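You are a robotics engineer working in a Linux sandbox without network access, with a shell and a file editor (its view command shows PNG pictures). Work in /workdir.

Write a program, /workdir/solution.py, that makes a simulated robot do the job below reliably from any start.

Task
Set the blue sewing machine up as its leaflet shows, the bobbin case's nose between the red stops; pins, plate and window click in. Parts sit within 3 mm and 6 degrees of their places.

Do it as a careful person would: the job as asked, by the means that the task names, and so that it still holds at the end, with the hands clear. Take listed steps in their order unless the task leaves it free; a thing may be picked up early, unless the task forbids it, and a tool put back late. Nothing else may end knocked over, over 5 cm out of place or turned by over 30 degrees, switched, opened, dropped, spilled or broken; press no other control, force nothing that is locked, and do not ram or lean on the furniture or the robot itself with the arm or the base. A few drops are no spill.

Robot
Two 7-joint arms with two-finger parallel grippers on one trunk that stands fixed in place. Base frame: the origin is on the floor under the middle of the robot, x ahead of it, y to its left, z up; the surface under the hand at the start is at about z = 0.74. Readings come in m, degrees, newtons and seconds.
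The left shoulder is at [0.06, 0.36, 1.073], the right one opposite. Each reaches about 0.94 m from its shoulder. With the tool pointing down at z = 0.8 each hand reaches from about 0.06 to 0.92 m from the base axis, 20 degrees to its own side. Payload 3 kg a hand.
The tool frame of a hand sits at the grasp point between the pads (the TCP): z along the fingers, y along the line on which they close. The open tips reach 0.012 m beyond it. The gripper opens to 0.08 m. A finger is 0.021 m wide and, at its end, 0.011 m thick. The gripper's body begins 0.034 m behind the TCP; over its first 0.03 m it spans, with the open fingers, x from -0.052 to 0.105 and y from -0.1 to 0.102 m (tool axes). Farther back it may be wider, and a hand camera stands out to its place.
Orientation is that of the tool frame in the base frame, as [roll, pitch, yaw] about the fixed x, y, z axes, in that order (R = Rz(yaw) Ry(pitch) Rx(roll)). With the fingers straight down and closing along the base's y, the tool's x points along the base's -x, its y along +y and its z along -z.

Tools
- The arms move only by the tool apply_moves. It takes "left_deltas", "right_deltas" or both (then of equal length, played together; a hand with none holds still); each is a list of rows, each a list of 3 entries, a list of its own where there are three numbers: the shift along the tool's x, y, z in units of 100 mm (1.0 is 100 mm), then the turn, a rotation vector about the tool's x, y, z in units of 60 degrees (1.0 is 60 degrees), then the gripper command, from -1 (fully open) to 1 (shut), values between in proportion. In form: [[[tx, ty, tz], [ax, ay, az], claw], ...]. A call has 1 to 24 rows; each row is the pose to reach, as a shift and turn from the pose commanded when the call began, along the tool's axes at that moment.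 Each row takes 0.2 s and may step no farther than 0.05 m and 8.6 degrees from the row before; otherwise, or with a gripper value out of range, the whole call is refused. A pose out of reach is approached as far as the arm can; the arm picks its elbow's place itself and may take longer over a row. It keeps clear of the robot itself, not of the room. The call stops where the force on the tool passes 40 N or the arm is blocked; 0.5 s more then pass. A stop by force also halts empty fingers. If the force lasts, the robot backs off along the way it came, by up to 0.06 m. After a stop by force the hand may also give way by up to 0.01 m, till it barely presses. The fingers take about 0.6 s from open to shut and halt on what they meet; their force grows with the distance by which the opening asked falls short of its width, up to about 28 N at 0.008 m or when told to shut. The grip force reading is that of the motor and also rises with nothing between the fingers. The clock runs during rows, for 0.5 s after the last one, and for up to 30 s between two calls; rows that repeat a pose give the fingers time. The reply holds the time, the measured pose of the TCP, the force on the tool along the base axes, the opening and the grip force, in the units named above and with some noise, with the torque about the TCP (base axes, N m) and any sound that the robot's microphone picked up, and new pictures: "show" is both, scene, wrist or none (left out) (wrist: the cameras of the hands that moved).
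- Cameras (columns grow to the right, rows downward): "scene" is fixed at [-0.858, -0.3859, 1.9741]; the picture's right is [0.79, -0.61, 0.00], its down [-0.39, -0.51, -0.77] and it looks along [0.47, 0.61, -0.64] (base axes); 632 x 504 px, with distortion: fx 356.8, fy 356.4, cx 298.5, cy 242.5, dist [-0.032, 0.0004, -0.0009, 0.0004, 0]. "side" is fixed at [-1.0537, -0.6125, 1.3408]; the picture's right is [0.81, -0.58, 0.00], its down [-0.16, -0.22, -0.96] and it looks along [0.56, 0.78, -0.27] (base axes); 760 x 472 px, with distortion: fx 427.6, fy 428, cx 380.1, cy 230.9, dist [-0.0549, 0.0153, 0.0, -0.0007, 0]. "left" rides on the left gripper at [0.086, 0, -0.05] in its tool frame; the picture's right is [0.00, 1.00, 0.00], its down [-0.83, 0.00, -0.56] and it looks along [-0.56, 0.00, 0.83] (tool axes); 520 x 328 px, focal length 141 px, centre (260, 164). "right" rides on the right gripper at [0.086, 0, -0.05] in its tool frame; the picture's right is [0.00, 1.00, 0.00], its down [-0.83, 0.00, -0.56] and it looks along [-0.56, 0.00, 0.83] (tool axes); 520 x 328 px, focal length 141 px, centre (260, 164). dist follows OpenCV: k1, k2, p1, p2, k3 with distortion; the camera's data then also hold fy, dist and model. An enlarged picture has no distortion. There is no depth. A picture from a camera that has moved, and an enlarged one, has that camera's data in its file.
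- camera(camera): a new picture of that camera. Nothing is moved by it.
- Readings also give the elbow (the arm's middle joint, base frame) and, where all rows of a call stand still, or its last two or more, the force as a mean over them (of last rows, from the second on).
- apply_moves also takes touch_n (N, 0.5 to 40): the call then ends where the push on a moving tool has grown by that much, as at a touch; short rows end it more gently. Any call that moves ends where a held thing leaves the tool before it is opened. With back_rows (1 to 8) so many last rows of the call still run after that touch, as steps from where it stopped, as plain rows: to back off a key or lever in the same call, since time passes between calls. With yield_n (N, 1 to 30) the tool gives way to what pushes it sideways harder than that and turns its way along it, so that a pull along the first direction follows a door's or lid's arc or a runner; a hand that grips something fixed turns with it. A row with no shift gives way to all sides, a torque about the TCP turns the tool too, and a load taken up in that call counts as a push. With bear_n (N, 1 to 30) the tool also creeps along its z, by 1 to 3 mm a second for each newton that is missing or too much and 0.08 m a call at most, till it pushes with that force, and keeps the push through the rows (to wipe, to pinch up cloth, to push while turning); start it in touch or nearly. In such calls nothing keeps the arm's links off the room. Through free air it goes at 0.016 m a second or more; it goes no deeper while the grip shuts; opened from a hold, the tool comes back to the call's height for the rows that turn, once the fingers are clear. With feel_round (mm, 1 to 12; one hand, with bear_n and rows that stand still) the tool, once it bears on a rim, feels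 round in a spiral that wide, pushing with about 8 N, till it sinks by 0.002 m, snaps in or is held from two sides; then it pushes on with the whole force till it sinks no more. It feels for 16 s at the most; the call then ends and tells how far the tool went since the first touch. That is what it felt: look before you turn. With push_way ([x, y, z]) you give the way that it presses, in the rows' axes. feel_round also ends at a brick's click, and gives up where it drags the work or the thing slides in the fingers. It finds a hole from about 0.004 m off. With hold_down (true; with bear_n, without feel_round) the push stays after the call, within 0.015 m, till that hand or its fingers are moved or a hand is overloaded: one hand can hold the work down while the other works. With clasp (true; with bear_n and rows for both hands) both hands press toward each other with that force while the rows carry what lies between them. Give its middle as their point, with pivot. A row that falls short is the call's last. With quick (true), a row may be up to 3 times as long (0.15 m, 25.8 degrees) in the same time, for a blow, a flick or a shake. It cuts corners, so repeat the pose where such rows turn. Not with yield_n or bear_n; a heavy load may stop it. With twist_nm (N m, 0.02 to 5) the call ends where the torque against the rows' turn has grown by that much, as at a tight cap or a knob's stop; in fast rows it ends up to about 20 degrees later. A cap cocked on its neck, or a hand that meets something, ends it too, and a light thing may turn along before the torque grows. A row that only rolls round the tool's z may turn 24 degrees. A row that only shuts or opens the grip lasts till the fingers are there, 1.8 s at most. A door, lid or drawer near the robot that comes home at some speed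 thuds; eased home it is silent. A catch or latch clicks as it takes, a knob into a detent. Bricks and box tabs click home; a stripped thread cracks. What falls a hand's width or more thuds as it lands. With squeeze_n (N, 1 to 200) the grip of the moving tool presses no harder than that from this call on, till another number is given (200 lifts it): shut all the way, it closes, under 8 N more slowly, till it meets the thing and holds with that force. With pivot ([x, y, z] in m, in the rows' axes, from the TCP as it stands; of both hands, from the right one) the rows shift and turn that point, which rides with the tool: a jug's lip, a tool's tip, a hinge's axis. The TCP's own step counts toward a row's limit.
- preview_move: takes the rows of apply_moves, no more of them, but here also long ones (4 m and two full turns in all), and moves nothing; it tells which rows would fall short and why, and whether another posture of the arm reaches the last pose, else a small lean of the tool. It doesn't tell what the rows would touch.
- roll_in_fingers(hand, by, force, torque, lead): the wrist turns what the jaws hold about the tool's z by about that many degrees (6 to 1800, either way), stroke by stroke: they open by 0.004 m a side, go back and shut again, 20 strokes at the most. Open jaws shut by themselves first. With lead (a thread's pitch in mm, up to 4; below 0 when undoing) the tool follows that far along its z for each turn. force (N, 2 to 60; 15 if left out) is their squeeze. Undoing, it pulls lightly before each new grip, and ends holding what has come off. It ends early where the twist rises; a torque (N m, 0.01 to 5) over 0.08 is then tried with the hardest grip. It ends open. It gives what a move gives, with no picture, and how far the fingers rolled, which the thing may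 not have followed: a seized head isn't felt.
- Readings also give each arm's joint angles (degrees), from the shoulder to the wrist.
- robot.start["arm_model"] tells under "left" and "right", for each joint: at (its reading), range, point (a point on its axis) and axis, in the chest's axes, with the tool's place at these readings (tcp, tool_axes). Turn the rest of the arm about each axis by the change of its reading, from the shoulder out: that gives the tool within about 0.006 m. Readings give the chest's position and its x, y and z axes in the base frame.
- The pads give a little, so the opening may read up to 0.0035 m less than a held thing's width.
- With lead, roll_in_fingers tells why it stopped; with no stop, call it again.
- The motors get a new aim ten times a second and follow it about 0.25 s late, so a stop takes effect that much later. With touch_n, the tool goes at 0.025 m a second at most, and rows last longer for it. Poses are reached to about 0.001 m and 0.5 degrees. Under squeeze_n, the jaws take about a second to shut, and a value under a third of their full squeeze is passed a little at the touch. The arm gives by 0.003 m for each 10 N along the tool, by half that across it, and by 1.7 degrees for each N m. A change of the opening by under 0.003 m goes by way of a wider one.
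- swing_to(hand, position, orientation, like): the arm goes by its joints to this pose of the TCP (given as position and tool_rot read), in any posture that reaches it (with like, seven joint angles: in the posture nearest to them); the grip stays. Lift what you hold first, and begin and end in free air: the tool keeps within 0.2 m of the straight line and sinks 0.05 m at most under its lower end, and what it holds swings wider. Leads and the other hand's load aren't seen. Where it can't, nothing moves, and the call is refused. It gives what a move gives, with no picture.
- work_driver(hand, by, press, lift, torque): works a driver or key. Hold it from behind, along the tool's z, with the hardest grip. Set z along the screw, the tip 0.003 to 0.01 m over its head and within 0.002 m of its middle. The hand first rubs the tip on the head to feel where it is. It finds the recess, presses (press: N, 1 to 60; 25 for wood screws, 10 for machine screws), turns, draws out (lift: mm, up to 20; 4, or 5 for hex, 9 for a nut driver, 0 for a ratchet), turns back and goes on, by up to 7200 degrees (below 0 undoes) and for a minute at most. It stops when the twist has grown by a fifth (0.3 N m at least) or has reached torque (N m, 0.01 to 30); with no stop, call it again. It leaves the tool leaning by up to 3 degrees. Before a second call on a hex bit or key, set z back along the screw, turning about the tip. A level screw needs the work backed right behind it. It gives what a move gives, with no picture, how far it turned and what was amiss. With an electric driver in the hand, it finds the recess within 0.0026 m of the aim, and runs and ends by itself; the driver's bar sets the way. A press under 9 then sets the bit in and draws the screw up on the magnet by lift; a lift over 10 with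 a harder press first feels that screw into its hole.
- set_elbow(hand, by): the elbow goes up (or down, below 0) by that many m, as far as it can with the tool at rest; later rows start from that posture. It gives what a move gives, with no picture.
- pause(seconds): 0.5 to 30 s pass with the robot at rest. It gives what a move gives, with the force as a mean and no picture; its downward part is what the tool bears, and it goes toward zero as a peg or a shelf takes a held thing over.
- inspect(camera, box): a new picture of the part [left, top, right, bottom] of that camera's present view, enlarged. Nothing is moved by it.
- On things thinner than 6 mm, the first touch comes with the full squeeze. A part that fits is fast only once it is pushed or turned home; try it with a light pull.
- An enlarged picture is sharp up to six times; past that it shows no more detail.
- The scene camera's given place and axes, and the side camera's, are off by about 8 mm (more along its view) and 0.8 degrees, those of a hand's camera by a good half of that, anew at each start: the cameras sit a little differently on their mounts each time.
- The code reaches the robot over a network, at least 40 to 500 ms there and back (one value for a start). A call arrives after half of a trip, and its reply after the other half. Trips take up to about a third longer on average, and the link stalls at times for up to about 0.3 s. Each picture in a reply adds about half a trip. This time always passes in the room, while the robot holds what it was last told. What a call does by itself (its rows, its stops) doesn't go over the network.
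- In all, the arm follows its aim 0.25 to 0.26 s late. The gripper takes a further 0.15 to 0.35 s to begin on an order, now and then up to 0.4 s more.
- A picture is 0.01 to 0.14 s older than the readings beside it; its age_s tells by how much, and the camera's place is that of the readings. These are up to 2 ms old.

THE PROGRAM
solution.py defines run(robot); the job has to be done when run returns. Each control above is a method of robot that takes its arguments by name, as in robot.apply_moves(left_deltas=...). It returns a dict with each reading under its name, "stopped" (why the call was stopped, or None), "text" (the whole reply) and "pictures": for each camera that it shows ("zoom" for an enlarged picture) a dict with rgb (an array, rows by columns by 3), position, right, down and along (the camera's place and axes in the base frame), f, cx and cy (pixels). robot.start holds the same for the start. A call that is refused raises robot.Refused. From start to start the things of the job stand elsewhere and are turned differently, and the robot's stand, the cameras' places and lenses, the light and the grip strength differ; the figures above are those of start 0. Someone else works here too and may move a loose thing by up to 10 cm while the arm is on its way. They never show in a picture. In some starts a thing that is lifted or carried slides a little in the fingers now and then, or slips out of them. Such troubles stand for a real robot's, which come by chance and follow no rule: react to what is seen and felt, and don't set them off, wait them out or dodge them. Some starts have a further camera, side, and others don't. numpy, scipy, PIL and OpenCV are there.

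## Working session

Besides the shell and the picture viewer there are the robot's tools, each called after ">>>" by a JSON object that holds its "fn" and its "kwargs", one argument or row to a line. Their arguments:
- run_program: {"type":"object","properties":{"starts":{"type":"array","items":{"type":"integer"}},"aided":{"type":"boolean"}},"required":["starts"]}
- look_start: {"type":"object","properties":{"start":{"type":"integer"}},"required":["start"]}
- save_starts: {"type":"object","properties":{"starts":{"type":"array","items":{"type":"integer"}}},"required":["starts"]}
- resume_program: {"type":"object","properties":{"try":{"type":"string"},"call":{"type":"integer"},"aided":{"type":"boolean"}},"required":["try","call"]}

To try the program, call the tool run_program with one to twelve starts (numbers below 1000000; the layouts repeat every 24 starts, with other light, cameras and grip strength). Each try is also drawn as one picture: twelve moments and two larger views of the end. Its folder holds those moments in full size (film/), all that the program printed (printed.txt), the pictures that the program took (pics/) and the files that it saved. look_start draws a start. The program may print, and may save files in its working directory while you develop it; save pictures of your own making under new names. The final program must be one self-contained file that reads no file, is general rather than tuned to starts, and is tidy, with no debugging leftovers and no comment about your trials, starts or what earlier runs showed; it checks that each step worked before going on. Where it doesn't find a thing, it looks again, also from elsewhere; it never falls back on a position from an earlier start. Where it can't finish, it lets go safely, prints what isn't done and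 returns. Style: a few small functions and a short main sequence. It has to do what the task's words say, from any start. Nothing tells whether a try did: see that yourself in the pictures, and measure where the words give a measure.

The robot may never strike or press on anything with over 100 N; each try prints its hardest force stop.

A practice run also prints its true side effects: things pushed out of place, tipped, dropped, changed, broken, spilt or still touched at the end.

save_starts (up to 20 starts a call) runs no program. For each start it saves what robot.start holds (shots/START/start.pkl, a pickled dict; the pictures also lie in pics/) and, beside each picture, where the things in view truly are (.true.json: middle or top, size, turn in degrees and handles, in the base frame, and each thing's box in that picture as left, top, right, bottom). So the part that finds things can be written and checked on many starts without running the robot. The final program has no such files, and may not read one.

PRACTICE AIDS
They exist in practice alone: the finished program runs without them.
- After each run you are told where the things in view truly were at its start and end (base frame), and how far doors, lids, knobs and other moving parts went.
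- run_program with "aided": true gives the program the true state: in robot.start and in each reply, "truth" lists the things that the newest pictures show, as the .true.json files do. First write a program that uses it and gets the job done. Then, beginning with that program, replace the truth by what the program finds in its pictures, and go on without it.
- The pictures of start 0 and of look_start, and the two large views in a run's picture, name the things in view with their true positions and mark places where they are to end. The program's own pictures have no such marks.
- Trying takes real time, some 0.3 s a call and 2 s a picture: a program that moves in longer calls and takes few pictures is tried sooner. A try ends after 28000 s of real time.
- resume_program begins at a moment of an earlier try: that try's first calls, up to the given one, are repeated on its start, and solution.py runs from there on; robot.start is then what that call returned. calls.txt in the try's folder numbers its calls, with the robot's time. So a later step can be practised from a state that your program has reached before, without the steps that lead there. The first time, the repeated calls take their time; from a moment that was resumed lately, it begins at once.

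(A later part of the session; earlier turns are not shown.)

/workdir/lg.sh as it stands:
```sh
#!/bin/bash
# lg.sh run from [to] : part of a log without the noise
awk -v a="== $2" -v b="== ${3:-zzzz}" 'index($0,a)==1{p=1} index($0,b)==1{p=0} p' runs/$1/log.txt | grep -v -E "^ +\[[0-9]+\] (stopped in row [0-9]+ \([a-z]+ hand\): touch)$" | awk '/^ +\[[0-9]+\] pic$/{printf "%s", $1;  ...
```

>>> {"fn": "run_program", "kwargs": {
  "starts": [229,222,194,206,202,195,216,197]
}}

```text
start 229: the program ran to its end; ended at 1867 s after 809 calls; force stops 0; side effects: none; picture: runs/071_start229/film.png
truly, at the start (base frame, m): rotary hook middle [0.59, -0.017, 0.746], turned -153.0 degrees; bobbin case middle [0.557, 0.095, 0.746], turned 12.0 degrees; wound bobbin middle [0.614, 0.2, 0.746], turned -70.0 degrees; bare bobbin middle [0.582, 0.289, 0.746], turned -177.0 degrees; flat-bed attachment middle [0.803, 0.251, 0.766], turned -88.0 degrees; spool felt middle [0.691, 0.08, 0.755], turned -96.0 degrees; spool felt middle [0.684, 0.011, 0.755], turned -96.0 degrees; sewing cone middle [0.516, 0.221, 0.788], turned -39.0 degrees; thread spool middle [0.526, -0.025, 0.768], turned -88.0 degrees; spool holder middle [0.498, 0.132, 0.746], turned -63.0 degrees; hook plate middle [0.704, 0.215, 0.755], turned -96.0 degrees; bobbin window middle [0.696, 0.135, 0.758], turned -96.0 degrees; spool pin middle [0.8, 0.047, 0.793], turned -86.0 degrees; spool pin middle [0.804, -0.008, 0.793], turned -86.0 degrees; blue sewing machine stitch dial middle [0.665, -0.362, 0.875], turned to 0.0 degrees (shut 0.0, open 240.0); blue sewing machine handwheel middle [0.708, -0.424, 0.925], turned to 0.0 degrees (shut 0.0, open 360.0)
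truly, at the end (base frame, m): rotary hook middle [0.64, -0.145, 0.793], turned -46.0 degrees; bobbin case middle [0.645, -0.145, 0.797], turned -93.0 degrees; wound bobbin middle [0.639, -0.144, 0.8], turned -155.0 degrees; bare bobbin middle [0.697, -0.378, 0.989], turned -82.0 degrees; flat-bed attachment middle [0.585, -0.175, 0.786], turned -90.0 degrees; spool felt middle [0.709, -0.23, 0.982], turned -140.0 degrees; spool felt middle [0.71, -0.31, 0.982], turned 161.0 degrees; sewing cone middle [0.71, -0.229, 1.032], turned 55.0 degrees; thread spool middle [0.709, -0.31, 1.012], turned -7.0 degrees; spool holder middle [0.709, -0.311, 1.046], turned 23.0 degrees; hook plate middle [0.64, -0.145, 0.81], turned -90.0 degrees; bobbin window middle [0.64, -0.145, 0.815], turned -90.0 degrees; spool pin middle [0.71, -0.31, 1.01], turned 81.0 degrees; spool pin middle [0.71, -0.23, 1.009], turned 135.0 degrees; blue sewing machine handwheel middle [0.708, -0.424, 0.925], turned to 0.0 degrees (shut 0.0, open 360.0); blue sewing machine stitch dial middle [0.665, -0.362, 0.875], turned to 0.0 degrees (shut 0.0, open 240.0)
truly, parts that move: blue sewing machine stitch dial turns from 0 (shut) to 240 (open) degrees: 0 at the start, 0 to 0 on the way, 0 at the end; blue sewing machine handwheel turns from 0 (shut) to 360 (open) degrees: 0 at the start, 0 to 0 on the way, 0 at the end

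start 222: the program ran to its end; ended at 1095 s after 600 calls; force stops 0; side effects: none; picture: runs/071_start222/film.png
truly, at the start (base frame, m): rotary hook middle [0.678, 0.138, 0.746], turned 24.0 degrees; bobbin case middle [0.648, 0.215, 0.746], turned -49.0 degrees; wound bobbin middle [0.623, 0.148, 0.746], turned -103.0 degrees; bare bobbin middle [0.605, 0.349, 0.746], turned -150.0 degrees; flat-bed attachment middle [0.905, 0.338, 0.766], turned -73.0 degrees; spool felt middle [0.778, 0.231, 0.755], turned -98.0 degrees; spool felt middle [0.768, 0.161, 0.755], turned -98.0 degrees; sewing cone middle [0.666, 0.432, 0.788], turned 137.0 degrees; thread spool middle [0.697, 0.058, 0.768], turned 110.0 degrees; spool holder middle [0.638, 0.053, 0.746], turned 178.0 degrees; hook plate middle [0.798, 0.364, 0.755], turned -98.0 degrees; bobbin window middle [0.786, 0.285, 0.758], turned -98.0 degrees; spool pin middle [0.894, 0.191, 0.793], turned -100.0 degrees; spool pin middle [0.884, 0.137, 0.793], turned -100.0 degrees; blue sewing machine stitch dial middle [0.765, -0.262, 0.875], turned to 0.0 degrees (shut 0.0, open 240.0); blue sewing machine middle [0.758, -0.15, 0.869], turned -90.0 degrees
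truly, at the end (base frame, m): rotary hook middle [0.74, -0.046, 0.793], turned 90.0 degrees; bobbin case middle [0.746, -0.046, 0.797], turned -85.0 degrees; wound bobbin middle [0.741, -0.046, 0.8], turned -114.0 degrees; bare bobbin middle [0.797, -0.278, 0.989], turned -90.0 degrees; flat-bed attachment middle [0.685, -0.074, 0.786], turned -90.0 degrees; spool felt middle [0.81, -0.13, 0.982], turned 162.0 degrees; spool felt middle [0.81, -0.21, 0.982], turned -170.0 degrees; sewing cone middle [0.809, -0.128, 1.032], turned 142.0 degrees; thread spool middle [0.81, -0.209, 1.012], turned 157.0 degrees; spool holder middle [0.809, -0.21, 1.046], turned -120.0 degrees; hook plate middle [0.74, -0.045, 0.81], turned -90.0 degrees; bobbin window middle [0.74, -0.045, 0.815], turned -90.0 degrees; spool pin middle [0.81, -0.21, 1.01], turned 92.0 degrees; spool pin middle [0.81, -0.13, 1.009], turned 107.0 degrees; blue sewing machine handwheel middle [0.808, -0.324, 0.925], turned to -0.0 degrees (shut 0.0, open 360.0); blue sewing machine stitch dial middle [0.765, -0.262, 0.875], turned to 0.0 degrees (shut 0.0, open 240.0)
truly, parts that move: blue sewing machine stitch dial turns from 0 (shut) to 240 (open) degrees: 0 at the start, 0 to 0 on the way, 0 at the end; blue sewing machine handwheel turns from 0 (shut) to 360 (open) degrees: 0 at the start, 0 to 0 on the way, -0 at the end

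start 194: the program ran to its end; ended at 902 s after 516 calls; force stops 0; side effects: none; picture: runs/071_start194/film.png
truly, at the start (base frame, m): rotary hook middle [0.701, 0.024, 0.746], turned -75.0 degrees; bobbin case middle [0.557, 0.128, 0.746], turned -54.0 degrees; wound bobbin middle [0.54, 0.19, 0.746], turned -123.0 degrees; bare bobbin middle [0.528, 0.259, 0.746], turned -19.0 degrees; flat-bed attachment middle [0.813, 0.357, 0.766], turned 57.0 degrees; spool felt middle [0.696, 0.197, 0.755], turned -91.0 degrees; spool felt middle [0.696, 0.127, 0.755], turned -91.0 degrees; sewing cone middle [0.561, 0.398, 0.788], turned -168.0 degrees; thread spool middle [0.514, -0.009, 0.768], turned 167.0 degrees; spool holder middle [0.621, 0.031, 0.746], turned 32.0 degrees; hook plate middle [0.698, 0.332, 0.755], turned -91.0 degrees; bobbin window middle [0.697, 0.252, 0.758], turned -91.0 degrees; spool pin middle [0.833, 0.081, 0.793], turned -105.0 degrees; spool pin middle [0.819, 0.028, 0.793], turned -105.0 degrees; blue sewing machine stitch dial middle [0.665, -0.312, 0.875], turned to 0.0 degrees (shut 0.0, open 240.0); blue sewing machine middle [0.658, -0.2, 0.869], turned -90.0 degrees
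truly, at the end (base frame, m): rotary hook middle [0.641, -0.095, 0.793], turned 0.0 degrees; bobbin case middle [0.646, -0.096, 0.797], turned -90.0 degrees; wound bobbin middle [0.64, -0.096, 0.8], turned -160.0 degrees; bare bobbin middle [0.697, -0.328, 0.989], turned 6.0 degrees; flat-bed attachment middle [0.585, -0.125, 0.786], turned 90.0 degrees; spool felt middle [0.71, -0.18, 0.982], turned -135.0 degrees; spool felt middle [0.71, -0.26, 0.982], turned 134.0 degrees; sewing cone middle [0.71, -0.18, 1.032], turned -109.0 degrees; thread spool middle [0.711, -0.26, 1.012], turned -88.0 degrees; spool holder middle [0.711, -0.26, 1.046], turned -162.0 degrees; hook plate middle [0.64, -0.095, 0.81], turned -90.0 degrees; bobbin window middle [0.64, -0.095, 0.815], turned 90.0 degrees; spool pin middle [0.71, -0.26, 1.009], turned 105.0 degrees; spool pin middle [0.71, -0.18, 1.009], turned 135.0 degrees; blue sewing machine handwheel middle [0.708, -0.374, 0.925], turned to -0.0 degrees (shut 0.0, open 360.0); blue sewing machine stitch dial middle [0.665, -0.312, 0.875], turned to 0.0 degrees (shut 0.0, open 240.0)
truly, parts that move: blue sewing machine stitch dial turns from 0 (shut) to 240 (open) degrees: 0 at the start, 0 to 0 on the way, 0 at the end; blue sewing machine handwheel turns from 0 (shut) to 360 (open) degrees: 0 at the start, 0 to 0 on the way, -0 at the end

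start 206: the program ran to its end; ended at 1421 s after 639 calls; force stops 0; side effects: none; picture: runs/071_start206/film.png
truly, at the start (base frame, m): rotary hook middle [0.737, -0.026, 0.746], turned -128.0 degrees; bobbin case middle [0.635, 0.047, 0.746], turned -93.0 degrees; wound bobbin middle [0.564, 0.065, 0.746], turned -81.0 degrees; bare bobbin middle [0.68, 0.254, 0.746], turned 4.0 degrees; flat-bed attachment middle [0.857, 0.265, 0.766], turned -80.0 degrees; spool felt middle [0.751, 0.138, 0.755], turned -92.0 degrees; spool felt middle [0.748, 0.069, 0.755], turned -92.0 degrees; sewing cone middle [0.649, 0.343, 0.788], turned 11.0 degrees; thread spool middle [0.848, 0.135, 0.768], turned 87.0 degrees; spool holder middle [0.579, 0.135, 0.746], turned -27.0 degrees; hook plate middle [0.757, 0.273, 0.755], turned -92.0 degrees; bobbin window middle [0.753, 0.193, 0.758], turned -92.0 degrees; spool pin middle [0.895, 0.022, 0.793], turned -102.0 degrees; spool pin middle [0.883, -0.031, 0.793], turned -102.0 degrees; blue sewing machine stitch dial middle [0.715, -0.362, 0.875], turned to 0.0 degrees (shut 0.0, open 240.0); blue sewing machine middle [0.708, -0.25, 0.869], turned -90.0 degrees
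truly, at the end (base frame, m): rotary hook middle [0.69, -0.145, 0.793], turned -43.0 degrees; bobbin case middle [0.695, -0.145, 0.797], turned -92.0 degrees; wound bobbin middle [0.69, -0.145, 0.8], turned -66.0 degrees; flat-bed attachment middle [0.635, -0.175, 0.786], turned 90.0 degrees; spool felt middle [0.761, -0.23, 0.982], turned -151.0 degrees; spool felt middle [0.76, -0.31, 0.982], turned -118.0 degrees; sewing cone middle [0.761, -0.229, 1.032], turned 47.0 degrees; thread spool middle [0.76, -0.31, 1.012], turned 84.0 degrees; spool holder middle [0.759, -0.31, 1.046], turned 23.0 degrees; hook plate middle [0.69, -0.145, 0.81], turned -90.0 degrees; bobbin window middle [0.69, -0.145, 0.815], turned -90.0 degrees; spool pin middle [0.76, -0.31, 1.01], turned 96.0 degrees; spool pin middle [0.76, -0.23, 1.01], turned 118.0 degrees; blue sewing machine handwheel middle [0.758, -0.424, 0.925], turned to -0.0 degrees (shut 0.0, open 360.0); blue sewing machine stitch dial middle [0.715, -0.362, 0.875], turned to 0.0 degrees (shut 0.0, open 240.0); blue sewing machine middle [0.708, -0.249, 0.869], turned -90.0 degrees
truly, parts that move: blue sewing machine stitch dial turns from 0 (shut) to 240 (open) degrees: 0 at the start, 0 to 0 on the way, 0 at the end; blue sewing machine handwheel turns from 0 (shut) to 360 (open) degrees: 0 at the start, 0 to 0 on the way, -0 at the end

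start 202: the program ran to its end; ended at 1276 s after 715 calls; force stops 0; side effects: none; picture: runs/071_start202/film.png
truly, at the start (base frame, m): rotary hook middle [0.63, 0.395, 0.746], turned 60.0 degrees; bobbin case middle [0.612, 0.065, 0.746], turned 84.0 degrees; wound bobbin middle [0.627, 0.118, 0.746], turned 71.0 degrees; bare bobbin middle [0.642, 0.248, 0.746], turned -30.0 degrees; flat-bed attachment middle [0.804, 0.403, 0.766], turned 87.0 degrees; spool felt middle [0.728, 0.26, 0.755], turned -90.0 degrees; spool felt middle [0.728, 0.19, 0.755], turned -90.0 degrees; sewing cone middle [0.646, 0.466, 0.788], turned -165.0 degrees; thread spool middle [0.567, 0.141, 0.768], turned -77.0 degrees; spool holder middle [0.55, 0.349, 0.746], turned -154.0 degrees; hook plate middle [0.727, 0.395, 0.755], turned -90.0 degrees; bobbin window middle [0.727, 0.315, 0.758], turned -90.0 degrees; spool pin middle [0.842, 0.187, 0.793], turned -97.0 degrees; spool pin middle [0.835, 0.132, 0.793], turned -97.0 degrees; blue sewing machine stitch dial middle [0.715, -0.262, 0.875], turned to 0.0 degrees (shut 0.0, open 240.0); blue sewing machine middle [0.708, -0.15, 0.869], turned -90.0 degrees
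truly, at the end (base frame, m): rotary hook middle [0.69, -0.045, 0.793], turned 30.0 degrees; bobbin case middle [0.696, -0.045, 0.797], turned -89.0 degrees; wound bobbin middle [0.69, -0.044, 0.8], turned -122.0 degrees; bare bobbin middle [0.747, -0.278, 0.989], turned 23.0 degrees; flat-bed attachment middle [0.635, -0.075, 0.786], turned 90.0 degrees; spool felt middle [0.761, -0.13, 0.982], turned -168.0 degrees; spool felt middle [0.76, -0.21, 0.982], turned -149.0 degrees; sewing cone middle [0.759, -0.131, 1.032], turned -83.0 degrees; thread spool middle [0.76, -0.21, 1.012], turned -30.0 degrees; spool holder middle [0.76, -0.21, 1.046], turned -124.0 degrees; hook plate middle [0.69, -0.045, 0.81], turned 90.0 degrees; bobbin window middle [0.69, -0.045, 0.815], turned -90.0 degrees; spool pin middle [0.76, -0.21, 1.01], turned 119.0 degrees; spool pin middle [0.76, -0.13, 1.01], turned 131.0 degrees; blue sewing machine handwheel middle [0.758, -0.324, 0.925], turned to -0.0 degrees (shut 0.0, open 360.0); blue sewing machine stitch dial middle [0.715, -0.262, 0.875], turned to 0.0 degrees (shut 0.0, open 240.0)
truly, parts that move: blue sewing machine stitch dial turns from 0 (shut) to 240 (open) degrees: 0 at the start, 0 to 0 on the way, 0 at the end; blue sewing machine handwheel turns from 0 (shut) to 360 (open) degrees: 0 at the start, 0 to 0 on the way, -0 at the end

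start 195: the program ran to its end; ended at 1149 s after 579 calls; force stops 0; side effects: none; picture: runs/071_start195/film.png
truly, at the start (base frame, m): rotary hook middle [0.519, 0.085, 0.746], turned -6.0 degrees; bobbin case middle [0.577, 0.064, 0.746], turned -169.0 degrees; wound bobbin middle [0.596, 0.196, 0.746], turned -100.0 degrees; bare bobbin middle [0.607, 0.25, 0.746], turned -116.0 degrees; flat-bed attachment middle [0.535, 0.307, 0.766], turned 88.0 degrees; spool felt middle [0.682, 0.254, 0.755], turned -87.0 degrees; spool felt middle [0.685, 0.184, 0.755], turned -87.0 degrees; sewing cone middle [0.827, 0.391, 0.788], turned 163.0 degrees; thread spool middle [0.678, 0.07, 0.768], turned 73.0 degrees; spool holder middle [0.822, 0.199, 0.746], turned -157.0 degrees; hook plate middle [0.675, 0.389, 0.755], turned -87.0 degrees; bobbin window middle [0.679, 0.309, 0.758], turned -87.0 degrees; spool pin middle [0.785, 0.129, 0.793], turned -62.0 degrees; spool pin middle [0.811, 0.081, 0.793], turned -62.0 degrees; blue sewing machine stitch dial middle [0.665, -0.262, 0.875], turned to 0.0 degrees (shut 0.0, open 240.0); blue sewing machine handwheel middle [0.708, -0.324, 0.925], turned to 0.0 degrees (shut 0.0, open 360.0)
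truly, at the end (base frame, m): rotary hook middle [0.64, -0.045, 0.793], turned -5.0 degrees; bobbin case middle [0.645, -0.046, 0.797], turned -91.0 degrees; wound bobbin middle [0.639, -0.045, 0.8], turned 112.0 degrees; bare bobbin middle [0.697, -0.278, 0.989], turned -46.0 degrees; flat-bed attachment middle [0.586, -0.075, 0.786], turned 90.0 degrees; spool felt middle [0.71, -0.13, 0.982], turned -147.0 degrees; spool felt middle [0.71, -0.21, 0.982], turned -102.0 degrees; sewing cone middle [0.711, -0.131, 1.032], turned 178.0 degrees; thread spool middle [0.71, -0.21, 1.012], turned 135.0 degrees; spool holder middle [0.71, -0.211, 1.046], turned -37.0 degrees; hook plate middle [0.64, -0.045, 0.81], turned 90.0 degrees; bobbin window middle [0.64, -0.045, 0.815], turned 93.0 degrees; spool pin middle [0.71, -0.21, 1.01], turned -164.0 degrees; spool pin middle [0.71, -0.13, 1.009], turned -179.0 degrees; blue sewing machine handwheel middle [0.708, -0.324, 0.925], turned to -0.0 degrees (shut 0.0, open 360.0); blue sewing machine stitch dial middle [0.665, -0.262, 0.875], turned to 0.0 degrees (shut 0.0, open 240.0)
truly, parts that move: blue sewing machine stitch dial turns from 0 (shut) to 240 (open) degrees: 0 at the start, 0 to 0 on the way, 0 at the end; blue sewing machine handwheel turns from 0 (shut) to 360 (open) degrees: 0 at the start, 0 to 0 on the way, -0 at the end

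start 216: the program ran to its end; ended at 1028 s after 524 calls; force stops 0; side effects: none; picture: runs/071_start216/film.png
truly, at the start (base frame, m): rotary hook middle [0.564, 0.068, 0.746], turned -2.0 degrees; bobbin case middle [0.568, 0.171, 0.746], turned 163.0 degrees; wound bobbin middle [0.561, 0.228, 0.746], turned -105.0 degrees; bare bobbin middle [0.564, 0.324, 0.746], turned -115.0 degrees; flat-bed attachment middle [0.812, 0.263, 0.766], turned 92.0 degrees; spool felt middle [0.69, 0.18, 0.755], turned -90.0 degrees; spool felt middle [0.69, 0.11, 0.755], turned -90.0 degrees; sewing cone middle [0.804, 0.398, 0.788], turned 13.0 degrees; thread spool middle [0.712, 0.015, 0.768], turned 77.0 degrees; spool holder middle [0.63, 0.004, 0.746], turned -112.0 degrees; hook plate middle [0.69, 0.315, 0.755], turned -90.0 degrees; bobbin window middle [0.69, 0.235, 0.758], turned -90.0 degrees; spool pin middle [0.837, 0.102, 0.793], turned -86.0 degrees; spool pin middle [0.84, 0.047, 0.793], turned -86.0 degrees; blue sewing machine stitch dial middle [0.665, -0.312, 0.875], turned to 0.0 degrees (shut 0.0, open 240.0); blue sewing machine handwheel middle [0.708, -0.374, 0.925], turned to 0.0 degrees (shut 0.0, open 360.0)
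truly, at the end (base frame, m): rotary hook middle [0.64, -0.095, 0.793], turned -2.0 degrees; bobbin case middle [0.646, -0.096, 0.797], turned -91.0 degrees; wound bobbin middle [0.641, -0.096, 0.8], turned -135.0 degrees; bare bobbin middle [0.697, -0.328, 0.989], turned -68.0 degrees; flat-bed attachment middle [0.585, -0.126, 0.786], turned 90.0 degrees; spool felt middle [0.71, -0.26, 0.982], turned -135.0 degrees; spool felt middle [0.71, -0.18, 0.982], turned 141.0 degrees; sewing cone middle [0.71, -0.18, 1.032], turned 32.0 degrees; thread spool middle [0.71, -0.26, 1.012], turned 138.0 degrees; spool holder middle [0.71, -0.26, 1.046], turned -22.0 degrees; hook plate middle [0.64, -0.095, 0.81], turned -90.0 degrees; bobbin window middle [0.64, -0.095, 0.815], turned -90.0 degrees; spool pin middle [0.71, -0.26, 1.01], turned 59.0 degrees; spool pin middle [0.71, -0.18, 1.009], turned 135.0 degrees; blue sewing machine handwheel middle [0.708, -0.374, 0.925], turned to 0.0 degrees (shut 0.0, open 360.0); blue sewing machine stitch dial middle [0.665, -0.312, 0.875], turned to 0.0 degrees (shut 0.0, open 240.0)
truly, parts that move: blue sewing machine stitch dial turns from 0 (shut) to 240 (open) degrees: 0 at the start, 0 to 0 on the way, 0 at the end; blue sewing machine handwheel turns from 0 (shut) to 360 (open) degrees: 0 at the start, 0 to 0 on the way, 0 at the end

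start 197: the program ran to its end; ended at 1297 s after 626 calls; force stops 0; side effects: none; picture: runs/071_start197/film.png
truly, at the start (base frame, m): rotary hook middle [0.632, -0.016, 0.746], turned 17.0 degrees; bobbin case middle [0.61, 0.12, 0.746], turned -162.0 degrees; wound bobbin middle [0.589, 0.199, 0.746], turned -102.0 degrees; bare bobbin middle [0.646, 0.26, 0.746], turned -23.0 degrees; flat-bed attachment middle [0.859, 0.255, 0.766], turned 102.0 degrees; spool felt middle [0.734, 0.174, 0.755], turned -94.0 degrees; spool felt middle [0.729, 0.104, 0.755], turned -94.0 degrees; sewing cone middle [0.59, 0.255, 0.788], turned 138.0 degrees; thread spool middle [0.699, -0.013, 0.768], turned 175.0 degrees; spool holder middle [0.561, -0.132, 0.746], turned 45.0 degrees; hook plate middle [0.744, 0.308, 0.755], turned -94.0 degrees; bobbin window middle [0.738, 0.229, 0.758], turned -94.0 degrees; spool pin middle [0.836, 0.052, 0.793], turned -85.0 degrees; spool pin middle [0.841, -0.002, 0.793], turned -85.0 degrees; blue sewing machine stitch dial middle [0.715, -0.362, 0.875], turned to 0.0 degrees (shut 0.0, open 240.0); blue sewing machine handwheel middle [0.758, -0.424, 0.925], turned to 0.0 degrees (shut 0.0, open 360.0)
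truly, at the end (base frame, m): rotary hook middle [0.69, -0.145, 0.793], turned 17.0 degrees; bobbin case middle [0.695, -0.145, 0.797], turned -89.0 degrees; wound bobbin middle [0.69, -0.144, 0.8], turned -160.0 degrees; bare bobbin middle [0.747, -0.378, 0.989], turned 22.0 degrees; flat-bed attachment middle [0.635, -0.175, 0.786], turned -90.0 degrees; spool felt middle [0.76, -0.23, 0.982], turned -35.0 degrees; spool felt middle [0.76, -0.31, 0.982], turned 130.0 degrees; sewing cone middle [0.762, -0.23, 1.032], turned 122.0 degrees; thread spool middle [0.76, -0.309, 1.012], turned -125.0 degrees; spool holder middle [0.761, -0.309, 1.046], turned 75.0 degrees; hook plate middle [0.69, -0.145, 0.81], turned -90.0 degrees; bobbin window middle [0.69, -0.145, 0.815], turned -88.0 degrees; spool pin middle [0.761, -0.31, 1.01], turned 59.0 degrees; spool pin middle [0.76, -0.23, 1.009], turned 146.0 degrees; blue sewing machine handwheel middle [0.758, -0.424, 0.925], turned to 0.0 degrees (shut 0.0, open 360.0); blue sewing machine stitch dial middle [0.715, -0.362, 0.875], turned to 0.0 degrees (shut 0.0, open 240.0)
truly, parts that move: blue sewing machine stitch dial turns from 0 (shut) to 240 (open) degrees: 0 at the start, 0 to 0 on the way, 0 at the end; blue sewing machine handwheel turns from 0 (shut) to 360 (open) degrees: 0 at the start, 0 to 0 on the way, 0 at the end
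```

```bash
cd /workdir; ./sm.sh 071 | grep -E "^--|!!"; ./sm.sh 071_start206; ./sm.sh 071_start222 | head -8; ls runs/071_start206/film
```

```text
-- 071_start194
re bobbin 440 m(-0.5,-0.1,0;-0;0.84) !!the fingers missed the bare bobbin. s10.]L 0.41[-139. 540. 10.]L m(0.5,-0.2,0;0;0.84) m(-0.7,-0.2,0;-0;0.9) h(0.5>0.6;-0.1,-0.2,0.6) L(-0.2,-0.2,0.6) P(-0.2) 
-- 071_start195
plate     143 m(-1.3,0.5,0;0.3;0.98) !!the fingers met something above the plate. s0.48[ 9. 538. 8.] m(-1.8,-0.9,7;-0.8;0.91) m(0.1,0.2,0;-0;0.98) !!the fingers met something above the plate. s0.41[ 20. 530. 8.] m(-1.6,-0.2,7;1.7;0.9) s26.] 0.55[-110. 522. 26.] m(-0.1,0.5,0;-0;0.94) s48.] 0.66[175. 541. 48.] m(-0.8,-0.1,0;0;0.95) m(-0.1,-0.6,0;0.2;0.96) h(0.6>0.6;0,0,0) L(-0.5,0.4,5.3) SNAP P(-0.3) 
-- 071_start197
plate     154 m(-0.7,-0.5,0;-0;0.97) h(0.2>0.2;0,0,0) !!the finger has slid off the lip of the plate's hole. h(0.2>0.2;0,0,0) PUT splate 0.96[-111. 247. 2.] m(0.4,0.2,0;0.2;0.99) m(-0.2,-0.3,0;-0.1;0.98) h(0.3>0.3;0,0,0) L(0.2,-0.4,4.3) SNAP P(-0.6) 
cone      462 m(-0.5,0.3,0;0;0.92) h(0.9>0.9;0,0,0) L(0,1.4,-0.1) L(-1.8,-1.5,0.6) m(-1.9,-1,0;0;0.95) !!the cone does not sit right. m(-1.4,-1.3,0;0;0.95) m(-0.1,0.4,0;-0;0.98) h(0.8>0.8;0,0,0) L(-0.5,-0.9,0.1) L(0.4,0.3,1.2) m(1.8,1.4,0;0;0.96) !!the cone does not sit right. m(2.5,0.8,0;0;0.94) m(-0.1,0.5,0;-0;0.98) h(0.7>0.8;-0.3,0.6,0.3) L(0,-0.3,-0.1) m(-1.5,-1.6,0;0;0.95) !!the cone does not sit right. m(-1.8,-2.1,0;0;0.95) m(0.3,0.7,0;-0;0.98) h(0.9>0.9;0,0,0) L(-2.8,-1.4,0.1) m(1.5,0.5,0;0;0.95) 
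-- 071_start202
cone      471 m(-0.2,-1.8,0;0;0.9) h(0.5>0.8;-0.4,-0.8,0.8) PUT m(-0.4,0.1,0;-0;0.99) h(0.7>0.7;0,0,0) L(0.1,0.6,0.8) m(0.2,4.7,0;-0;0.89) !!the cone does not sit right. m(1.1,4.8,0;-0;0.68) m(-0.8,-0.4,0;-0;0.97) h(0.6>0.8;0.4,0.3,-0.2) L(-0.7,-1.2,0.3) L(-0.1,0.5,0.6) m(1.7,-6.6,0;-0;0.81) !!the cone does not sit right. m(2.4,-6.9,0;-0;0.69) m(-0.5,-0.4,0;-0;0.98) h(0.3>0.8;-2.5,2.2,0.9) L(1.2,-0.2,1.2) L(0.4,0.7,0.8) m(0.1,4.8,0;-0;0.86) !!the cone does not sit right. m(0.9,4.6,0;-0;0.7) m(-0.5,-0.2,0;-0;0.97) h(0.6>0.6;0,0,0) L(-0.3,-0.4,0.2) m(1.5,-7.5,0;-0;0.79) !!the cone does not sit right. m(2.8,-7.2,0;-0;0.65) m(-0.9,-0.3,0;-0;0.98) h(0.3>0.7;7.9,-8.2,0.9) L(2.1,-1.3,0.5) L(-0.2,1.1,1.6) m(2.7,4.2,0;-0;0.87) !!the cone does not sit right. m(2.9,4.1,0;-0;0.9) m(-0.3,-0.2,0;-0;0.98) h(0.9>0.9;0,0,0) L(-1.1,-0.8,0.1) L(-0.7,0.1,0.1) m(-1.2,-0.3,0;-0;0.95) 
-- 071_start206
hook       63 m(0.4,-0.5,0;-0;0.81) !!the hook slipped out of the fingers. s0.65[ 27. 229. 6.] m(0.5,-0.4,0;0;0.82) m(-0.2,-0.4,0;-0;0.83) h(0.2>0.5;1.4,0,0.7) L(-2.9,0.8,7.4) L(0.2,-0,8.2) P(0.2) 
left felt 338 m(0.3,0.4,0;0;0.92) !!the left felt slipped out of the fingers. s2.] 0.98[-42. 256. 2.] m(1.2,0.6,0;0;0.98) m(-0.2,0.7,0;-0;0.99) h(0.7>0.8;-0.2,0.6,0.1) L(0.4,-0.7,76.7) L(-3.3,-1.1,33.6) L(0.4,-0.3,34) m(0.3,0.1,0;0;0.88) 
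ight felt 391 m(0.1,0.1,0;0;0.93) THUD !!the right felt slipped out of the fingers. s2.] 0.96[-10. 242. 2.] m(-0.1,1,0;0;0.98) m(0.7,-0.2,0;-0;0.99) h(0.8>0.8;0,0,0) L(0.9,0,74.7) L(-3.8,1.3,27.5) L(0.2,-0.5,28) m(-0.4,-0,0;0;0.9) 
cone      477 m(-0,-0.4,0;0;0.96) !!the cone slipped out of the fingers. s48.] 0.47[-41. 591. 16.]L m(0.2,-0.2,0;0;0.94) m(0.5,-0.1,0;0;0.95) h(0.8>0.8;0,0,0) PUT m(-0.2,1.1,0;-0;0.96) h(0.4>0.9;-0.6,-0.7,-1.1) L(-0.5,-1.3,-0.4) L(0.6,1,0.7) m(0.3,1.3,0;0;0.94) 
re bobbin 544 m(-0.1,-0.2,0;0;0.87) !!the fingers missed the bare bobbin. s0.45[ -7. 560. 10.]L m(0.3,0.4,0;0;0.85) m(-0.3,-0.1,0;0;0.86) h(0.6>0.6;0,0,0) PUT m(1.8,1.5,0;0;0.93) h(0.5>0.5;0,0,0) L(-0.4,-0.4,0.2) P(0) 
-- 071_start216
left felt 310 m(0.4,-0.5,0;-0;0.93) THUD !!the left felt slipped out of the fingers. s0.93[ 15. 296. 8.] m(0.6,-0.1,0;0;0.71) m(-0.6,0.1,0;0;0.72) h(0.2>0.3;-1.4,1.1,4.6) L(-0.3,-0.9,76.6) L(0.2,-0.4,33.6) m(-0.1,0.1,0;0;0.85) 
-- 071_start222
bbin case  88 m(-0.1,-0.4,0;-0;0.95) !!the bobbin case slipped out of the fingers. scase 0.92[-107. 332. 6.] m(0.8,0.1,0;-0.5;0.82) m(-0.1,-0.7,0;0;0.71) h(0.5>0.8;-1.7,-1.6,-0.6) PUT m(1.4,2.4,0;1;0.95) h(0.4>0.4;0,0,0) L(0.7,-0,3.1) P(0) m(0.8,-0,0;0;0.71) 
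-- 071_start229
nd bobbin 136 m(-0.5,-0.7,0;-0;0.9) !!the wound bobbin slipped out of the fingers. sbobbin 0.48[-85. 235. 10.]L sspot wound bobbin sbobbin 0.40[-72. 126. 24.] sbobbin 0.66[-83. 236. 10.]L m(-0.3,-0.1,0;-0;0.86) !!neither hand can get at the wound bobbin. sbobbin 0.56[-84. 236. 10.]L m(1.2,-1.4,0;0;0.82) s28.] 0.44[-141. 223. 28.] m(0.2,-0.4,0;0;0.97) s48.] 0.53[-139. 471. 16.]L m(-0.2,-1.2,0;0;0.97) sblock 0.83[145. 269. 11.] m(0.6,-0.7,0;0.1;0.89) m(0.4,-0,0;0;0.97) h(0.6>0.8;-0.3,-0.2,-0.3) PUT sbobbin 0.55[-55. 237. 10.]L m(-0.6,-0.1,0;0;0.82) m(-0.3,-0.2,0;0;0.77) h(0.8>0.8;0,0,0) PUT m(-0.2,-1.6,0;-0;0.7) h(0.6>0.7;-0.2,0.5,-0.5) PUT !!neither hand can get at the wound bobbin. s10.]L 0.41[-72. 213. 6.] m(-0,1.8,0;0;0.86) sspool 0.95[-150. 131. 28.] m(0.8,-0.6,0;0;0.96) sblock 0.89[145. 269. 11.] m(0.1,-0,0;0.2;0.87) s6.] 0.41[-73. 222. 10.]L m(0.2,-0,0;0;0.88) m(0.3,-0.5,0;-0;0.91) h(0.5>0.5;0,0,0) L(0.2,-1.4,3.5) L(1.3,-0.3,3.3) P(-0.6) 
plate     324 m(0.1,-1.1,0;0;0.97) h(0.2>0.2;0,0,0) !!the finger has slid off the lip of the plate's hole. h(0.5>0.5;0,0,0) PUT s0.42[ 2. 102. 21.] m(0.5,-0.8,0;-0;0.98) m(0.1,-0.6,0;-0.1;0.97) h(0.2>0.2;0,0,0) L(0.2,0.1,5.2) SNAP P(-0.6) 
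cone      612 m(-0.3,0.2,0;0;0.94) THUD !!the cone slipped out of the fingers. sspot cone scone 0.53[91. 29. 35.]L m(9,9,9;9;0) scone 0.40[-71. -18. 88.]L sspot cone sspot cone sspot cone s0.49[ -46. -140. 88.]L m(-0.4,-1.9,0;-0.3;0.52) s88.]L 0.40[-76. 13. 88.]L s88.]L 0.57[-112. 253. 16.]L m(0.9,0.3,0;-0.1;0.9) m(0.2,-0.9,0;-0;0.88) h(0.8>0.8;0,0,0) PUT m(0.2,-0.8,0;0;0.96) !!the cone slipped out of the fingers. s48.] 0.66[-63. 219. 48.] m(0.1,0.2,0;0;0.93) m(0.2,-0.3,0;-0;0.95) h(0.9>0.9;0,0,0) L(0.2,-1.1,0.1) L(-0.3,0.2,0.4) m(0.1,0.7,0;0;0.97) 
re bobbin 730 m(-0.3,-0.5,0;0;0.9) !!the fingers missed the bare bobbin. s6.] 0.42[-116. 481. 10.]L m(-0.5,-0.2,0;0;0.87) m(-0.3,0.1,0;0;0.88) h(0.6>0.6;0,0,0) L(-0.2,-0.8,-0) P(0) 
-- 071_start206
clear      63 
hook       63 m(0.4,-0.5,0;-0;0.81) !!the hook slipped out of the fingers. s0.65[ 27. 229. 6.] m(0.5,-0.4,0;0;0.82) m(-0.2,-0.4,0;-0;0.83) h(0.2>0.5;1.4,0,0.7) L(-2.9,0.8,7.4) L(0.2,-0,8.2) P(0.2) 
bbin case 113 m(0.1,-0,0;0;0.95) h(0.6>0.6;0,0,0) L(0.6,-0.9,2.9) L(-0.6,-0.3,4.3) P(0) m(-1.1,0.1,0;0.5;0.67) 
nd bobbin 144 m(0.4,-0.3,0;0;0.86) h(0.6>0.6;0,0,0) L(-1.1,-0.2,8.1) L(1.9,0.7,4.6) L(0,0.4,5.2) P(0) 
plate     172 m(0.4,0.1,0;-0.3;0.96) h(0.4>0.4;0,0,0) L(-0.2,0.3,5.1) SNAP P(-0.5) 
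window    199 m(0.8,-0.5,0;-0;0.93) h(0.1>0.1;0,0,0) L(-0.9,-0.2,2.3) SNAP P(0) 
ttachment 225 m(0.4,0.1,0;-0;0.73) h(0.2>0.6;0.2,-3.3,-2.6) L(0.7,0.6,11) L(1.1,-0,4.6) L(0.2,-0.4,4.9) P(0) 
push      258 
right pin 258 m(-0.9,0.4,0;0;0.8) h(0.6>0.6;0,0,0) h(0.6>0.6;0,0,0) L(0.6,-0.8,14.2) SNAP L(0.6,-0.6,0.4) 
left pin  294 m(-0.2,-0.4,0;0;0.89) h(0.6>0.6;0,0,0) h(0.6>0.6;0,0,0) L(0.4,-0.1,15) SNAP L(0.8,-0.7,0.9) L(0.7,-0.6,1) 
left felt 338 m(0.3,0.4,0;0;0.92) !!the left felt slipped out of the fingers. s2.] 0.98[-42. 256. 2.] m(1.2,0.6,0;0;0.98) m(-0.2,0.7,0;-0;0.99) h(0.7>0.8;-0.2,0.6,0.1) L(0.4,-0.7,76.7) L(-3.3,-1.1,33.6) L(0.4,-0.3,34) m(0.3,0.1,0;0;0.88) 
ight felt 391 m(0.1,0.1,0;0;0.93) THUD !!the right felt slipped out of the fingers. s2.] 0.96[-10. 242. 2.] m(-0.1,1,0;0;0.98) m(0.7,-0.2,0;-0;0.99) h(0.8>0.8;0,0,0) L(0.9,0,74.7) L(-3.8,1.3,27.5) L(0.2,-0.5,28) m(-0.4,-0,0;0;0.9) 
spool     435 m(0.2,0.5,0;0;0.96) h(0.9>0.9;0,0,0) PUT m(-0.5,0.8,0;-0;0.99) h(0.7>0.7;0,0,0) L(0,0.8,0.4) m(0.3,-0.1,0;0;0.87) 
cone      477 m(-0,-0.4,0;0;0.96) !!the cone slipped out of the fingers. s48.] 0.47[-41. 591. 16.]L m(0.2,-0.2,0;0;0.94) m(0.5,-0.1,0;0;0.95) h(0.8>0.8;0,0,0) PUT m(-0.2,1.1,0;-0;0.96) h(0.4>0.9;-0.6,-0.7,-1.1) L(-0.5,-1.3,-0.4) L(0.6,1,0.7) m(0.3,1.3,0;0;0.94) 
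re bobbin 544 m(-0.1,-0.2,0;0;0.87) !!the fingers missed the bare bobbin. s0.45[ -7. 560. 10.]L m(0.3,0.4,0;0;0.85) m(-0.3,-0.1,0;0;0.86) h(0.6>0.6;0,0,0) PUT m(1.8,1.5,0;0;0.93) h(0.5>0.5;0,0,0) L(-0.4,-0.4,0.2) P(0) 
ol holder 612 m(-0.3,-0.9,0;0;0.94) h(0.6>0.8;0.9,-0.3,0.7) L(-0.7,0.7,16.5) L(1.3,-1.5,0.1) L(-0.5,-0.6,0) m(-1,-0.4,0;0;0.8) 
end       639 
-- 071_start222
clear      62 
hook       62 m(0.7,-0.1,0;-0;0.85) h(0.1>0.6;0.5,0.7,1.3) L(-2.5,0.7,9.7) L(0.3,-0.5,10.8) P(0.2) 
bbin case  88 m(-0.1,-0.4,0;-0;0.95) !!the bobbin case slipped out of the fingers. scase 0.92[-107. 332. 6.] m(0.8,0.1,0;-0.5;0.82) m(-0.1,-0.7,0;0;0.71) h(0.5>0.8;-1.7,-1.6,-0.6) PUT m(1.4,2.4,0;1;0.95) h(0.4>0.4;0,0,0) L(0.7,-0,3.1) P(0) m(0.8,-0,0;0;0.71) 
nd bobbin 154 m(0.5,-0.3,0;0;0.89) h(0.5>0.5;0,0,0) L(-0.4,-1.1,8.4) L(0.5,-3.7,4.7) P(0) 
plate     183 m(0.7,0.2,0;0.1;0.96) h(0.1>0.1;0,0,0) L(0.9,0.6,4.7) L(-0.6,0,4.6) P(1) SNAP P(-0.4) 
window    215 m(0.5,0.1,0;-0.5;0.93) h(0.1>0.1;0,0,0) L(0.7,-0.2,2.5) SNAP P(0) 
ttachment 242 m(-0.3,-0.5,0;-0.3;0.9) h(0.1>0.8;5.2,4.1,0.6) PUT m(0.8,-4.2,0;-0.1;0.96) h(0.4>0.6;0.3,-1,0.5) L(0.4,-0.8,8.1) L(-1.4,1.4,4.2) P(-0.2) 
00_0s.png
01_41s.png
02_78s.png
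03_154s.png
04_217s.png
05_308s.png
06_484s.png
07_678s.png
08_887s.png
09_1051s.png
10_1231s.png
11_1421s.png
```

View /workdir/runs/071_start206/film.png

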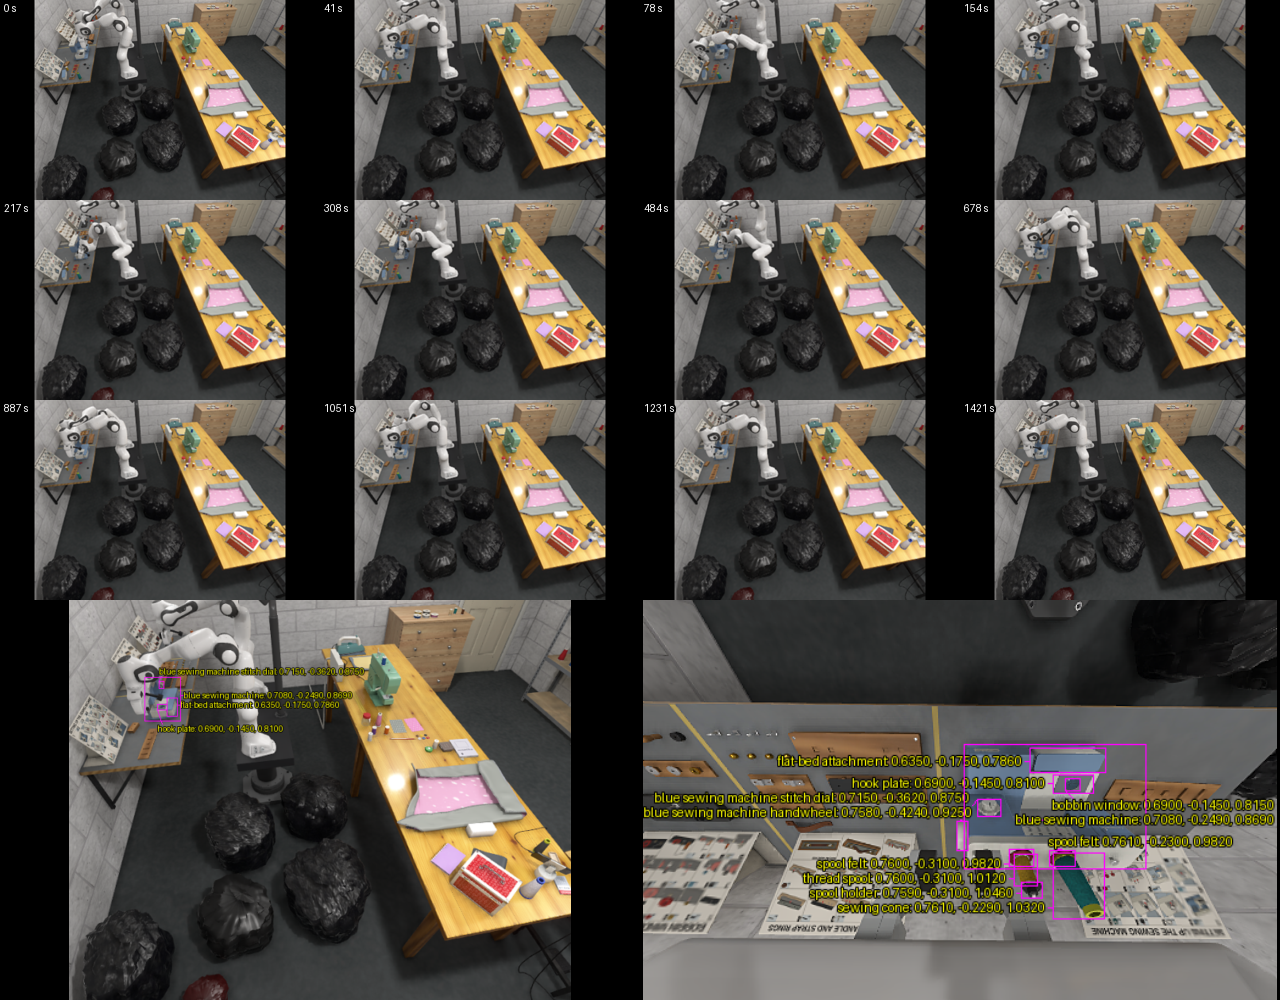

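```bash
cd /workdir; W=200 ./lg.sh 071_start206 "bare bobbin" "end"; ls runs/071_start206/ | tail -12; ls runs/071_start206/pics | tail -5; cat ov.py
```

```text
== bare bobbin: call 544, clock 1193, cpu 108
  right way (225, -45, (0, 0, 0)) 6.4 (270, -45, (0, 0, 0)) 10.8
[548]  measure bare bobbin [-0.11 -0.24  0.  ] 0.0 0.87
  width 0.2
Trying again: the fingers missed the bare bobbin.
  swing right 1 [-78.4, -20.6, 63.0, 116.8, 18.6, 73.7, -22.3]
[562]spot bare bobbin 0.71[ -6. 565.   6.] 0.58[ -8. 569.  10.]L 0.45[ -7. 560.  10.]L
[565]  measure bare bobbin [0.33 0.42 0.  ] 0.0 0.85
  left way (180, 27, (0, 0, 0)) 10.2 (270, 27, (0, 0, 0)) 10.2
[569]  measure bare bobbin [-0.31 -0.15  0.  ] 0.0 0.86
  width 19.0
[578]  held 19.0 agree 0.63 0.63 shift 0 [0. 0. 0.] [ 0. -0. -0.]
  put down [ 2.27  0.71 -0.1 ]
  right way (90, -35, (0, 0, 0)) 12.0 (270, -35, (0, 0, 0)) 12.0
[587]  measure bare bobbin [1.79 1.46 0.  ] 0.0 0.93
  width 19.5
[597]  held 19.5 agree 0.53 0.53 shift 0 [0. 0. 0.] [-0. -0. -0.]
  lowered [-0.44 -0.36  0.2 ]
  pressed [-0.68  0.06  0.04] 2 [ 0.    0.02 -0.05]
== spool holder: call 612, clock 1346, cpu 119
  right way (135, -35, (0, 0, 0)) 12.0 (180, -35, (0, 0, 0)) 10.7
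[615]  measure spool holder [-0.35 -0.9   0.  ] 0.0 0.94
  width 14.0
[623]  held 13.9 agree 0.63 0.82 shift 0 [ 0.95 -0.33  0.7 ] [-0.   -1.71 -0.  ]
  lowered [-0.74  0.73 16.53]
   [630] the right tool went since the first touch: [0.0015, -0.0014, -0.0017]
  lowered [ 1.26 -1.47  0.13]
  lowered [-0.54 -0.57  0.03]
[636]  measure spool holder [-0.99 -0.38  0.  ] 0.0 0.8
p0562.pkl
p0565.pkl
p0569.pkl
p0578.pkl
p0587.pkl
p0597.pkl
p0615.pkl
p0623.pkl
p0636.pkl
pics
printed.txt
solution.py
671_zoom.png
680_zoom.json
680_zoom.png
693_zoom.json
693_zoom.png
"ov.py run:n:thing ... : crops with the noted pose (green) and, for held things, the best fit (magenta)"
import sys
from dbg import *
import main
SH=dict(PARTS,**{'left pin':PIN,'right pin':PIN})
def load(run,n): return dict(pickle.load(open(glob.glob(f'runs/{run}')[0]+f'/p{int(n):04d}.pkl','rb')),n=int(n))
def pads_of(p):
    half=1000*p['rep'][p['cam']+'_gripper_width']/2+.5
    return [Thing("", Shape([box(-9, 9, half, half + 15, -34, 12), box(-9, 9, -half - 15, -half, -34, 12)]), tcp(p))]
def paint(v,items,label,scale=1.0):
    im=np.clip(v.rgb*min(2,150/np.percentile(v.rgb,90)),0,255).astype(np.uint8)[...,::-1]
    im=cv2.resize(im,None,fx=scale,fy=scale,interpolation=cv2.INTER_CUBIC)
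    for (shape,pose,oth),c in zip(items,((0,255,0),(255,0,255),(0,255,255))):
        for u,w in (v.project(at(pose,outline(v,shape,pose,oth)[:,:3]))+.5)*scale-.5:
            if abs(u)<1e4 and abs(w)<1e4: cv2.circle(im,(int(u*16),int(w*16)),12,c,-1,cv2.LINE_AA,4)
    im=im[::-1,::-1]; h,w=im.shape[:2]; im=im[:,int(w*.13):int(w*.87)].copy(); cv2.putText(im,label,(3,14),0,.5,(0,255,255),1); return im
if __name__=='__main__':
    ims=[]
    for a in sys.argv[1:]:
        run,n,*name=a.split(':'); p=load(run.replace('_','_start'),n); v=V(p,p['mount']); name=(name or [p['held']])[0]; items=[]
        if name:
            name=[k for k in SH if k.startswith(name) or k.endswith(name)][0]; sh,pose=SH[name],p['things'][name]
            if pose is None: pass
            elif p['held']==name: o=pads_of(p); items=[(sh,pose,o),(sh,best_fit(v,sh,pose,tcp(p),o),o)]
            else: items=[(sh,pose,())]
        ims.append(cv2.resize(paint(v,items,a),(385,328)))
    tile(ims,min(4,len(ims)))
```

```bash
cd /workdir; W=200 ./lg.sh 071_start202 "cone" "bare bobbin"
```

```text
== cone: call 471, clock 814, cpu 74
  left way (0, 0, (0, 0, 0)) 12.0 (0, 0, (0, 0, 0)) 12.0
[477]  measure cone [-0.22 -1.82  0.  ] 0.0 0.9
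  width 28.4
[486]  held 28.4 agree 0.5 0.85 shift 0 [-0.38 -0.78  0.83] [ 0.    0.48 -0.  ]
  put down [ 0.38 -0.6   0.73]
  right way (120, -35, (0, 0, 0)) 12.0 (135, -35, (0, 0, 0)) 12.0
[495]  measure cone [-0.41  0.08  0.  ] -0.0 0.99
  width 27.4
[504]  held 27.4 agree 0.67 0.67 shift 0 [0. 0. 0.] [-0. -0. -0.]
  lowered [0.06 0.64 0.8 ]
[514]  measure cone [0.2  4.69 0.  ] -0.0 0.89
Trying again: the cone does not sit right.
[519]  measure cone [1.15 4.76 0.  ] -0.0 0.68
  right way (120, -35, (0, 0, 0)) 12.0 (135, -35, (0, 0, 0)) 12.0
[522]  measure cone [-0.8  -0.39  0.  ] -0.0 0.97
  width 27.9
[531]  held 27.9 agree 0.63 0.82 shift 0 [ 0.4   0.26 -0.17] [0.1 0.1 0. ]
  lowered [-0.68 -1.21  0.34]
  lowered [-0.08  0.49  0.64]
[543]  measure cone [ 1.72 -6.64  0.  ] -0.0 0.81
Trying again: the cone does not sit right.
  swing right 1 [-43.3, -10.0, 33.2, 117.9, 6.0, 70.5, -12.5]
[549]  measure cone [ 2.42 -6.93  0.  ] -0.0 0.69
  right way (120, -35, (0, 0, 0)) 12.0 (135, -35, (0, 0, 0)) 12.0
[552]  measure cone [-0.48 -0.38  0.  ] -0.0 0.98
  width 27.1
[561]  held 27.1 agree 0.35 0.83 shift 0 [-2.55  2.2   0.86] [1.15 1.15 0.  ]
  lowered [ 1.23 -0.21  1.23]
  lowered [0.43 0.69 0.83]
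[573]  measure cone [0.14 4.83 0.  ] -0.0 0.86
Trying again: the cone does not sit right.
[578]  measure cone [0.95 4.58 0.  ] -0.0 0.7
  right way (120, -35, (0, 0, 0)) 12.0 (135, -35, (0, 0, 0)) 12.0
[581]  measure cone [-0.49 -0.2   0.  ] -0.0 0.97
  width 28.2
[590]  held 28.2 agree 0.63 0.63 shift 0 [0. 0. 0.] [ 0. -0. -0.]
  lowered [-0.26 -0.41  0.2 ]
[600]  measure cone [ 1.52 -7.45  0.  ] -0.0 0.79
Trying again: the cone does not sit right.
[605]  measure cone [ 2.76 -7.16  0.  ] -0.0 0.65
  right way (120, -35, (0, 0, 0)) 12.0 (135, -35, (0, 0, 0)) 12.0
[608]  measure cone [-0.87 -0.34  0.  ] -0.0 0.98
  width 27.7
[618]  held 27.4 agree 0.3 0.73 shift 0 [ 7.9  -8.2   0.86] [-6.06 -6.06  0.01]
  lowered [ 2.09 -1.3   0.52]
  lowered [-0.21  1.1   1.62]
[630]  measure cone [2.71 4.22 0.  ] -0.0 0.87
Trying again: the cone does not sit right.
[635]  measure cone [2.87 4.09 0.  ] -0.0 0.9
  right way (135, -35, (0, 0, 0)) 12.0 (135, -35, (0, 0, 0)) 12.0
[638]  measure cone [-0.32 -0.19  0.  ] -0.0 0.98
  width 27.3
[647]  held 27.3 agree 0.88 0.88 shift 0 [0. 0. 0.] [ 0.  0. -0.]
  lowered [-1.05 -0.81  0.1 ]
  lowered [-0.65  0.09  0.1 ]
[659]  measure cone [-1.21 -0.26  0.  ] -0.0 0.95
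```

```bash
cd /workdir; python3 ov.py 071_202:504 071_202:514:cone 071_202:519:cone 071_202:522:cone 071_202:531 071_202:543:cone 071_202:561 071_202:573:cone 071_202:590 071_202:600:cone 071_202:618 071_206:636:holder
```

```text
(no output)
```

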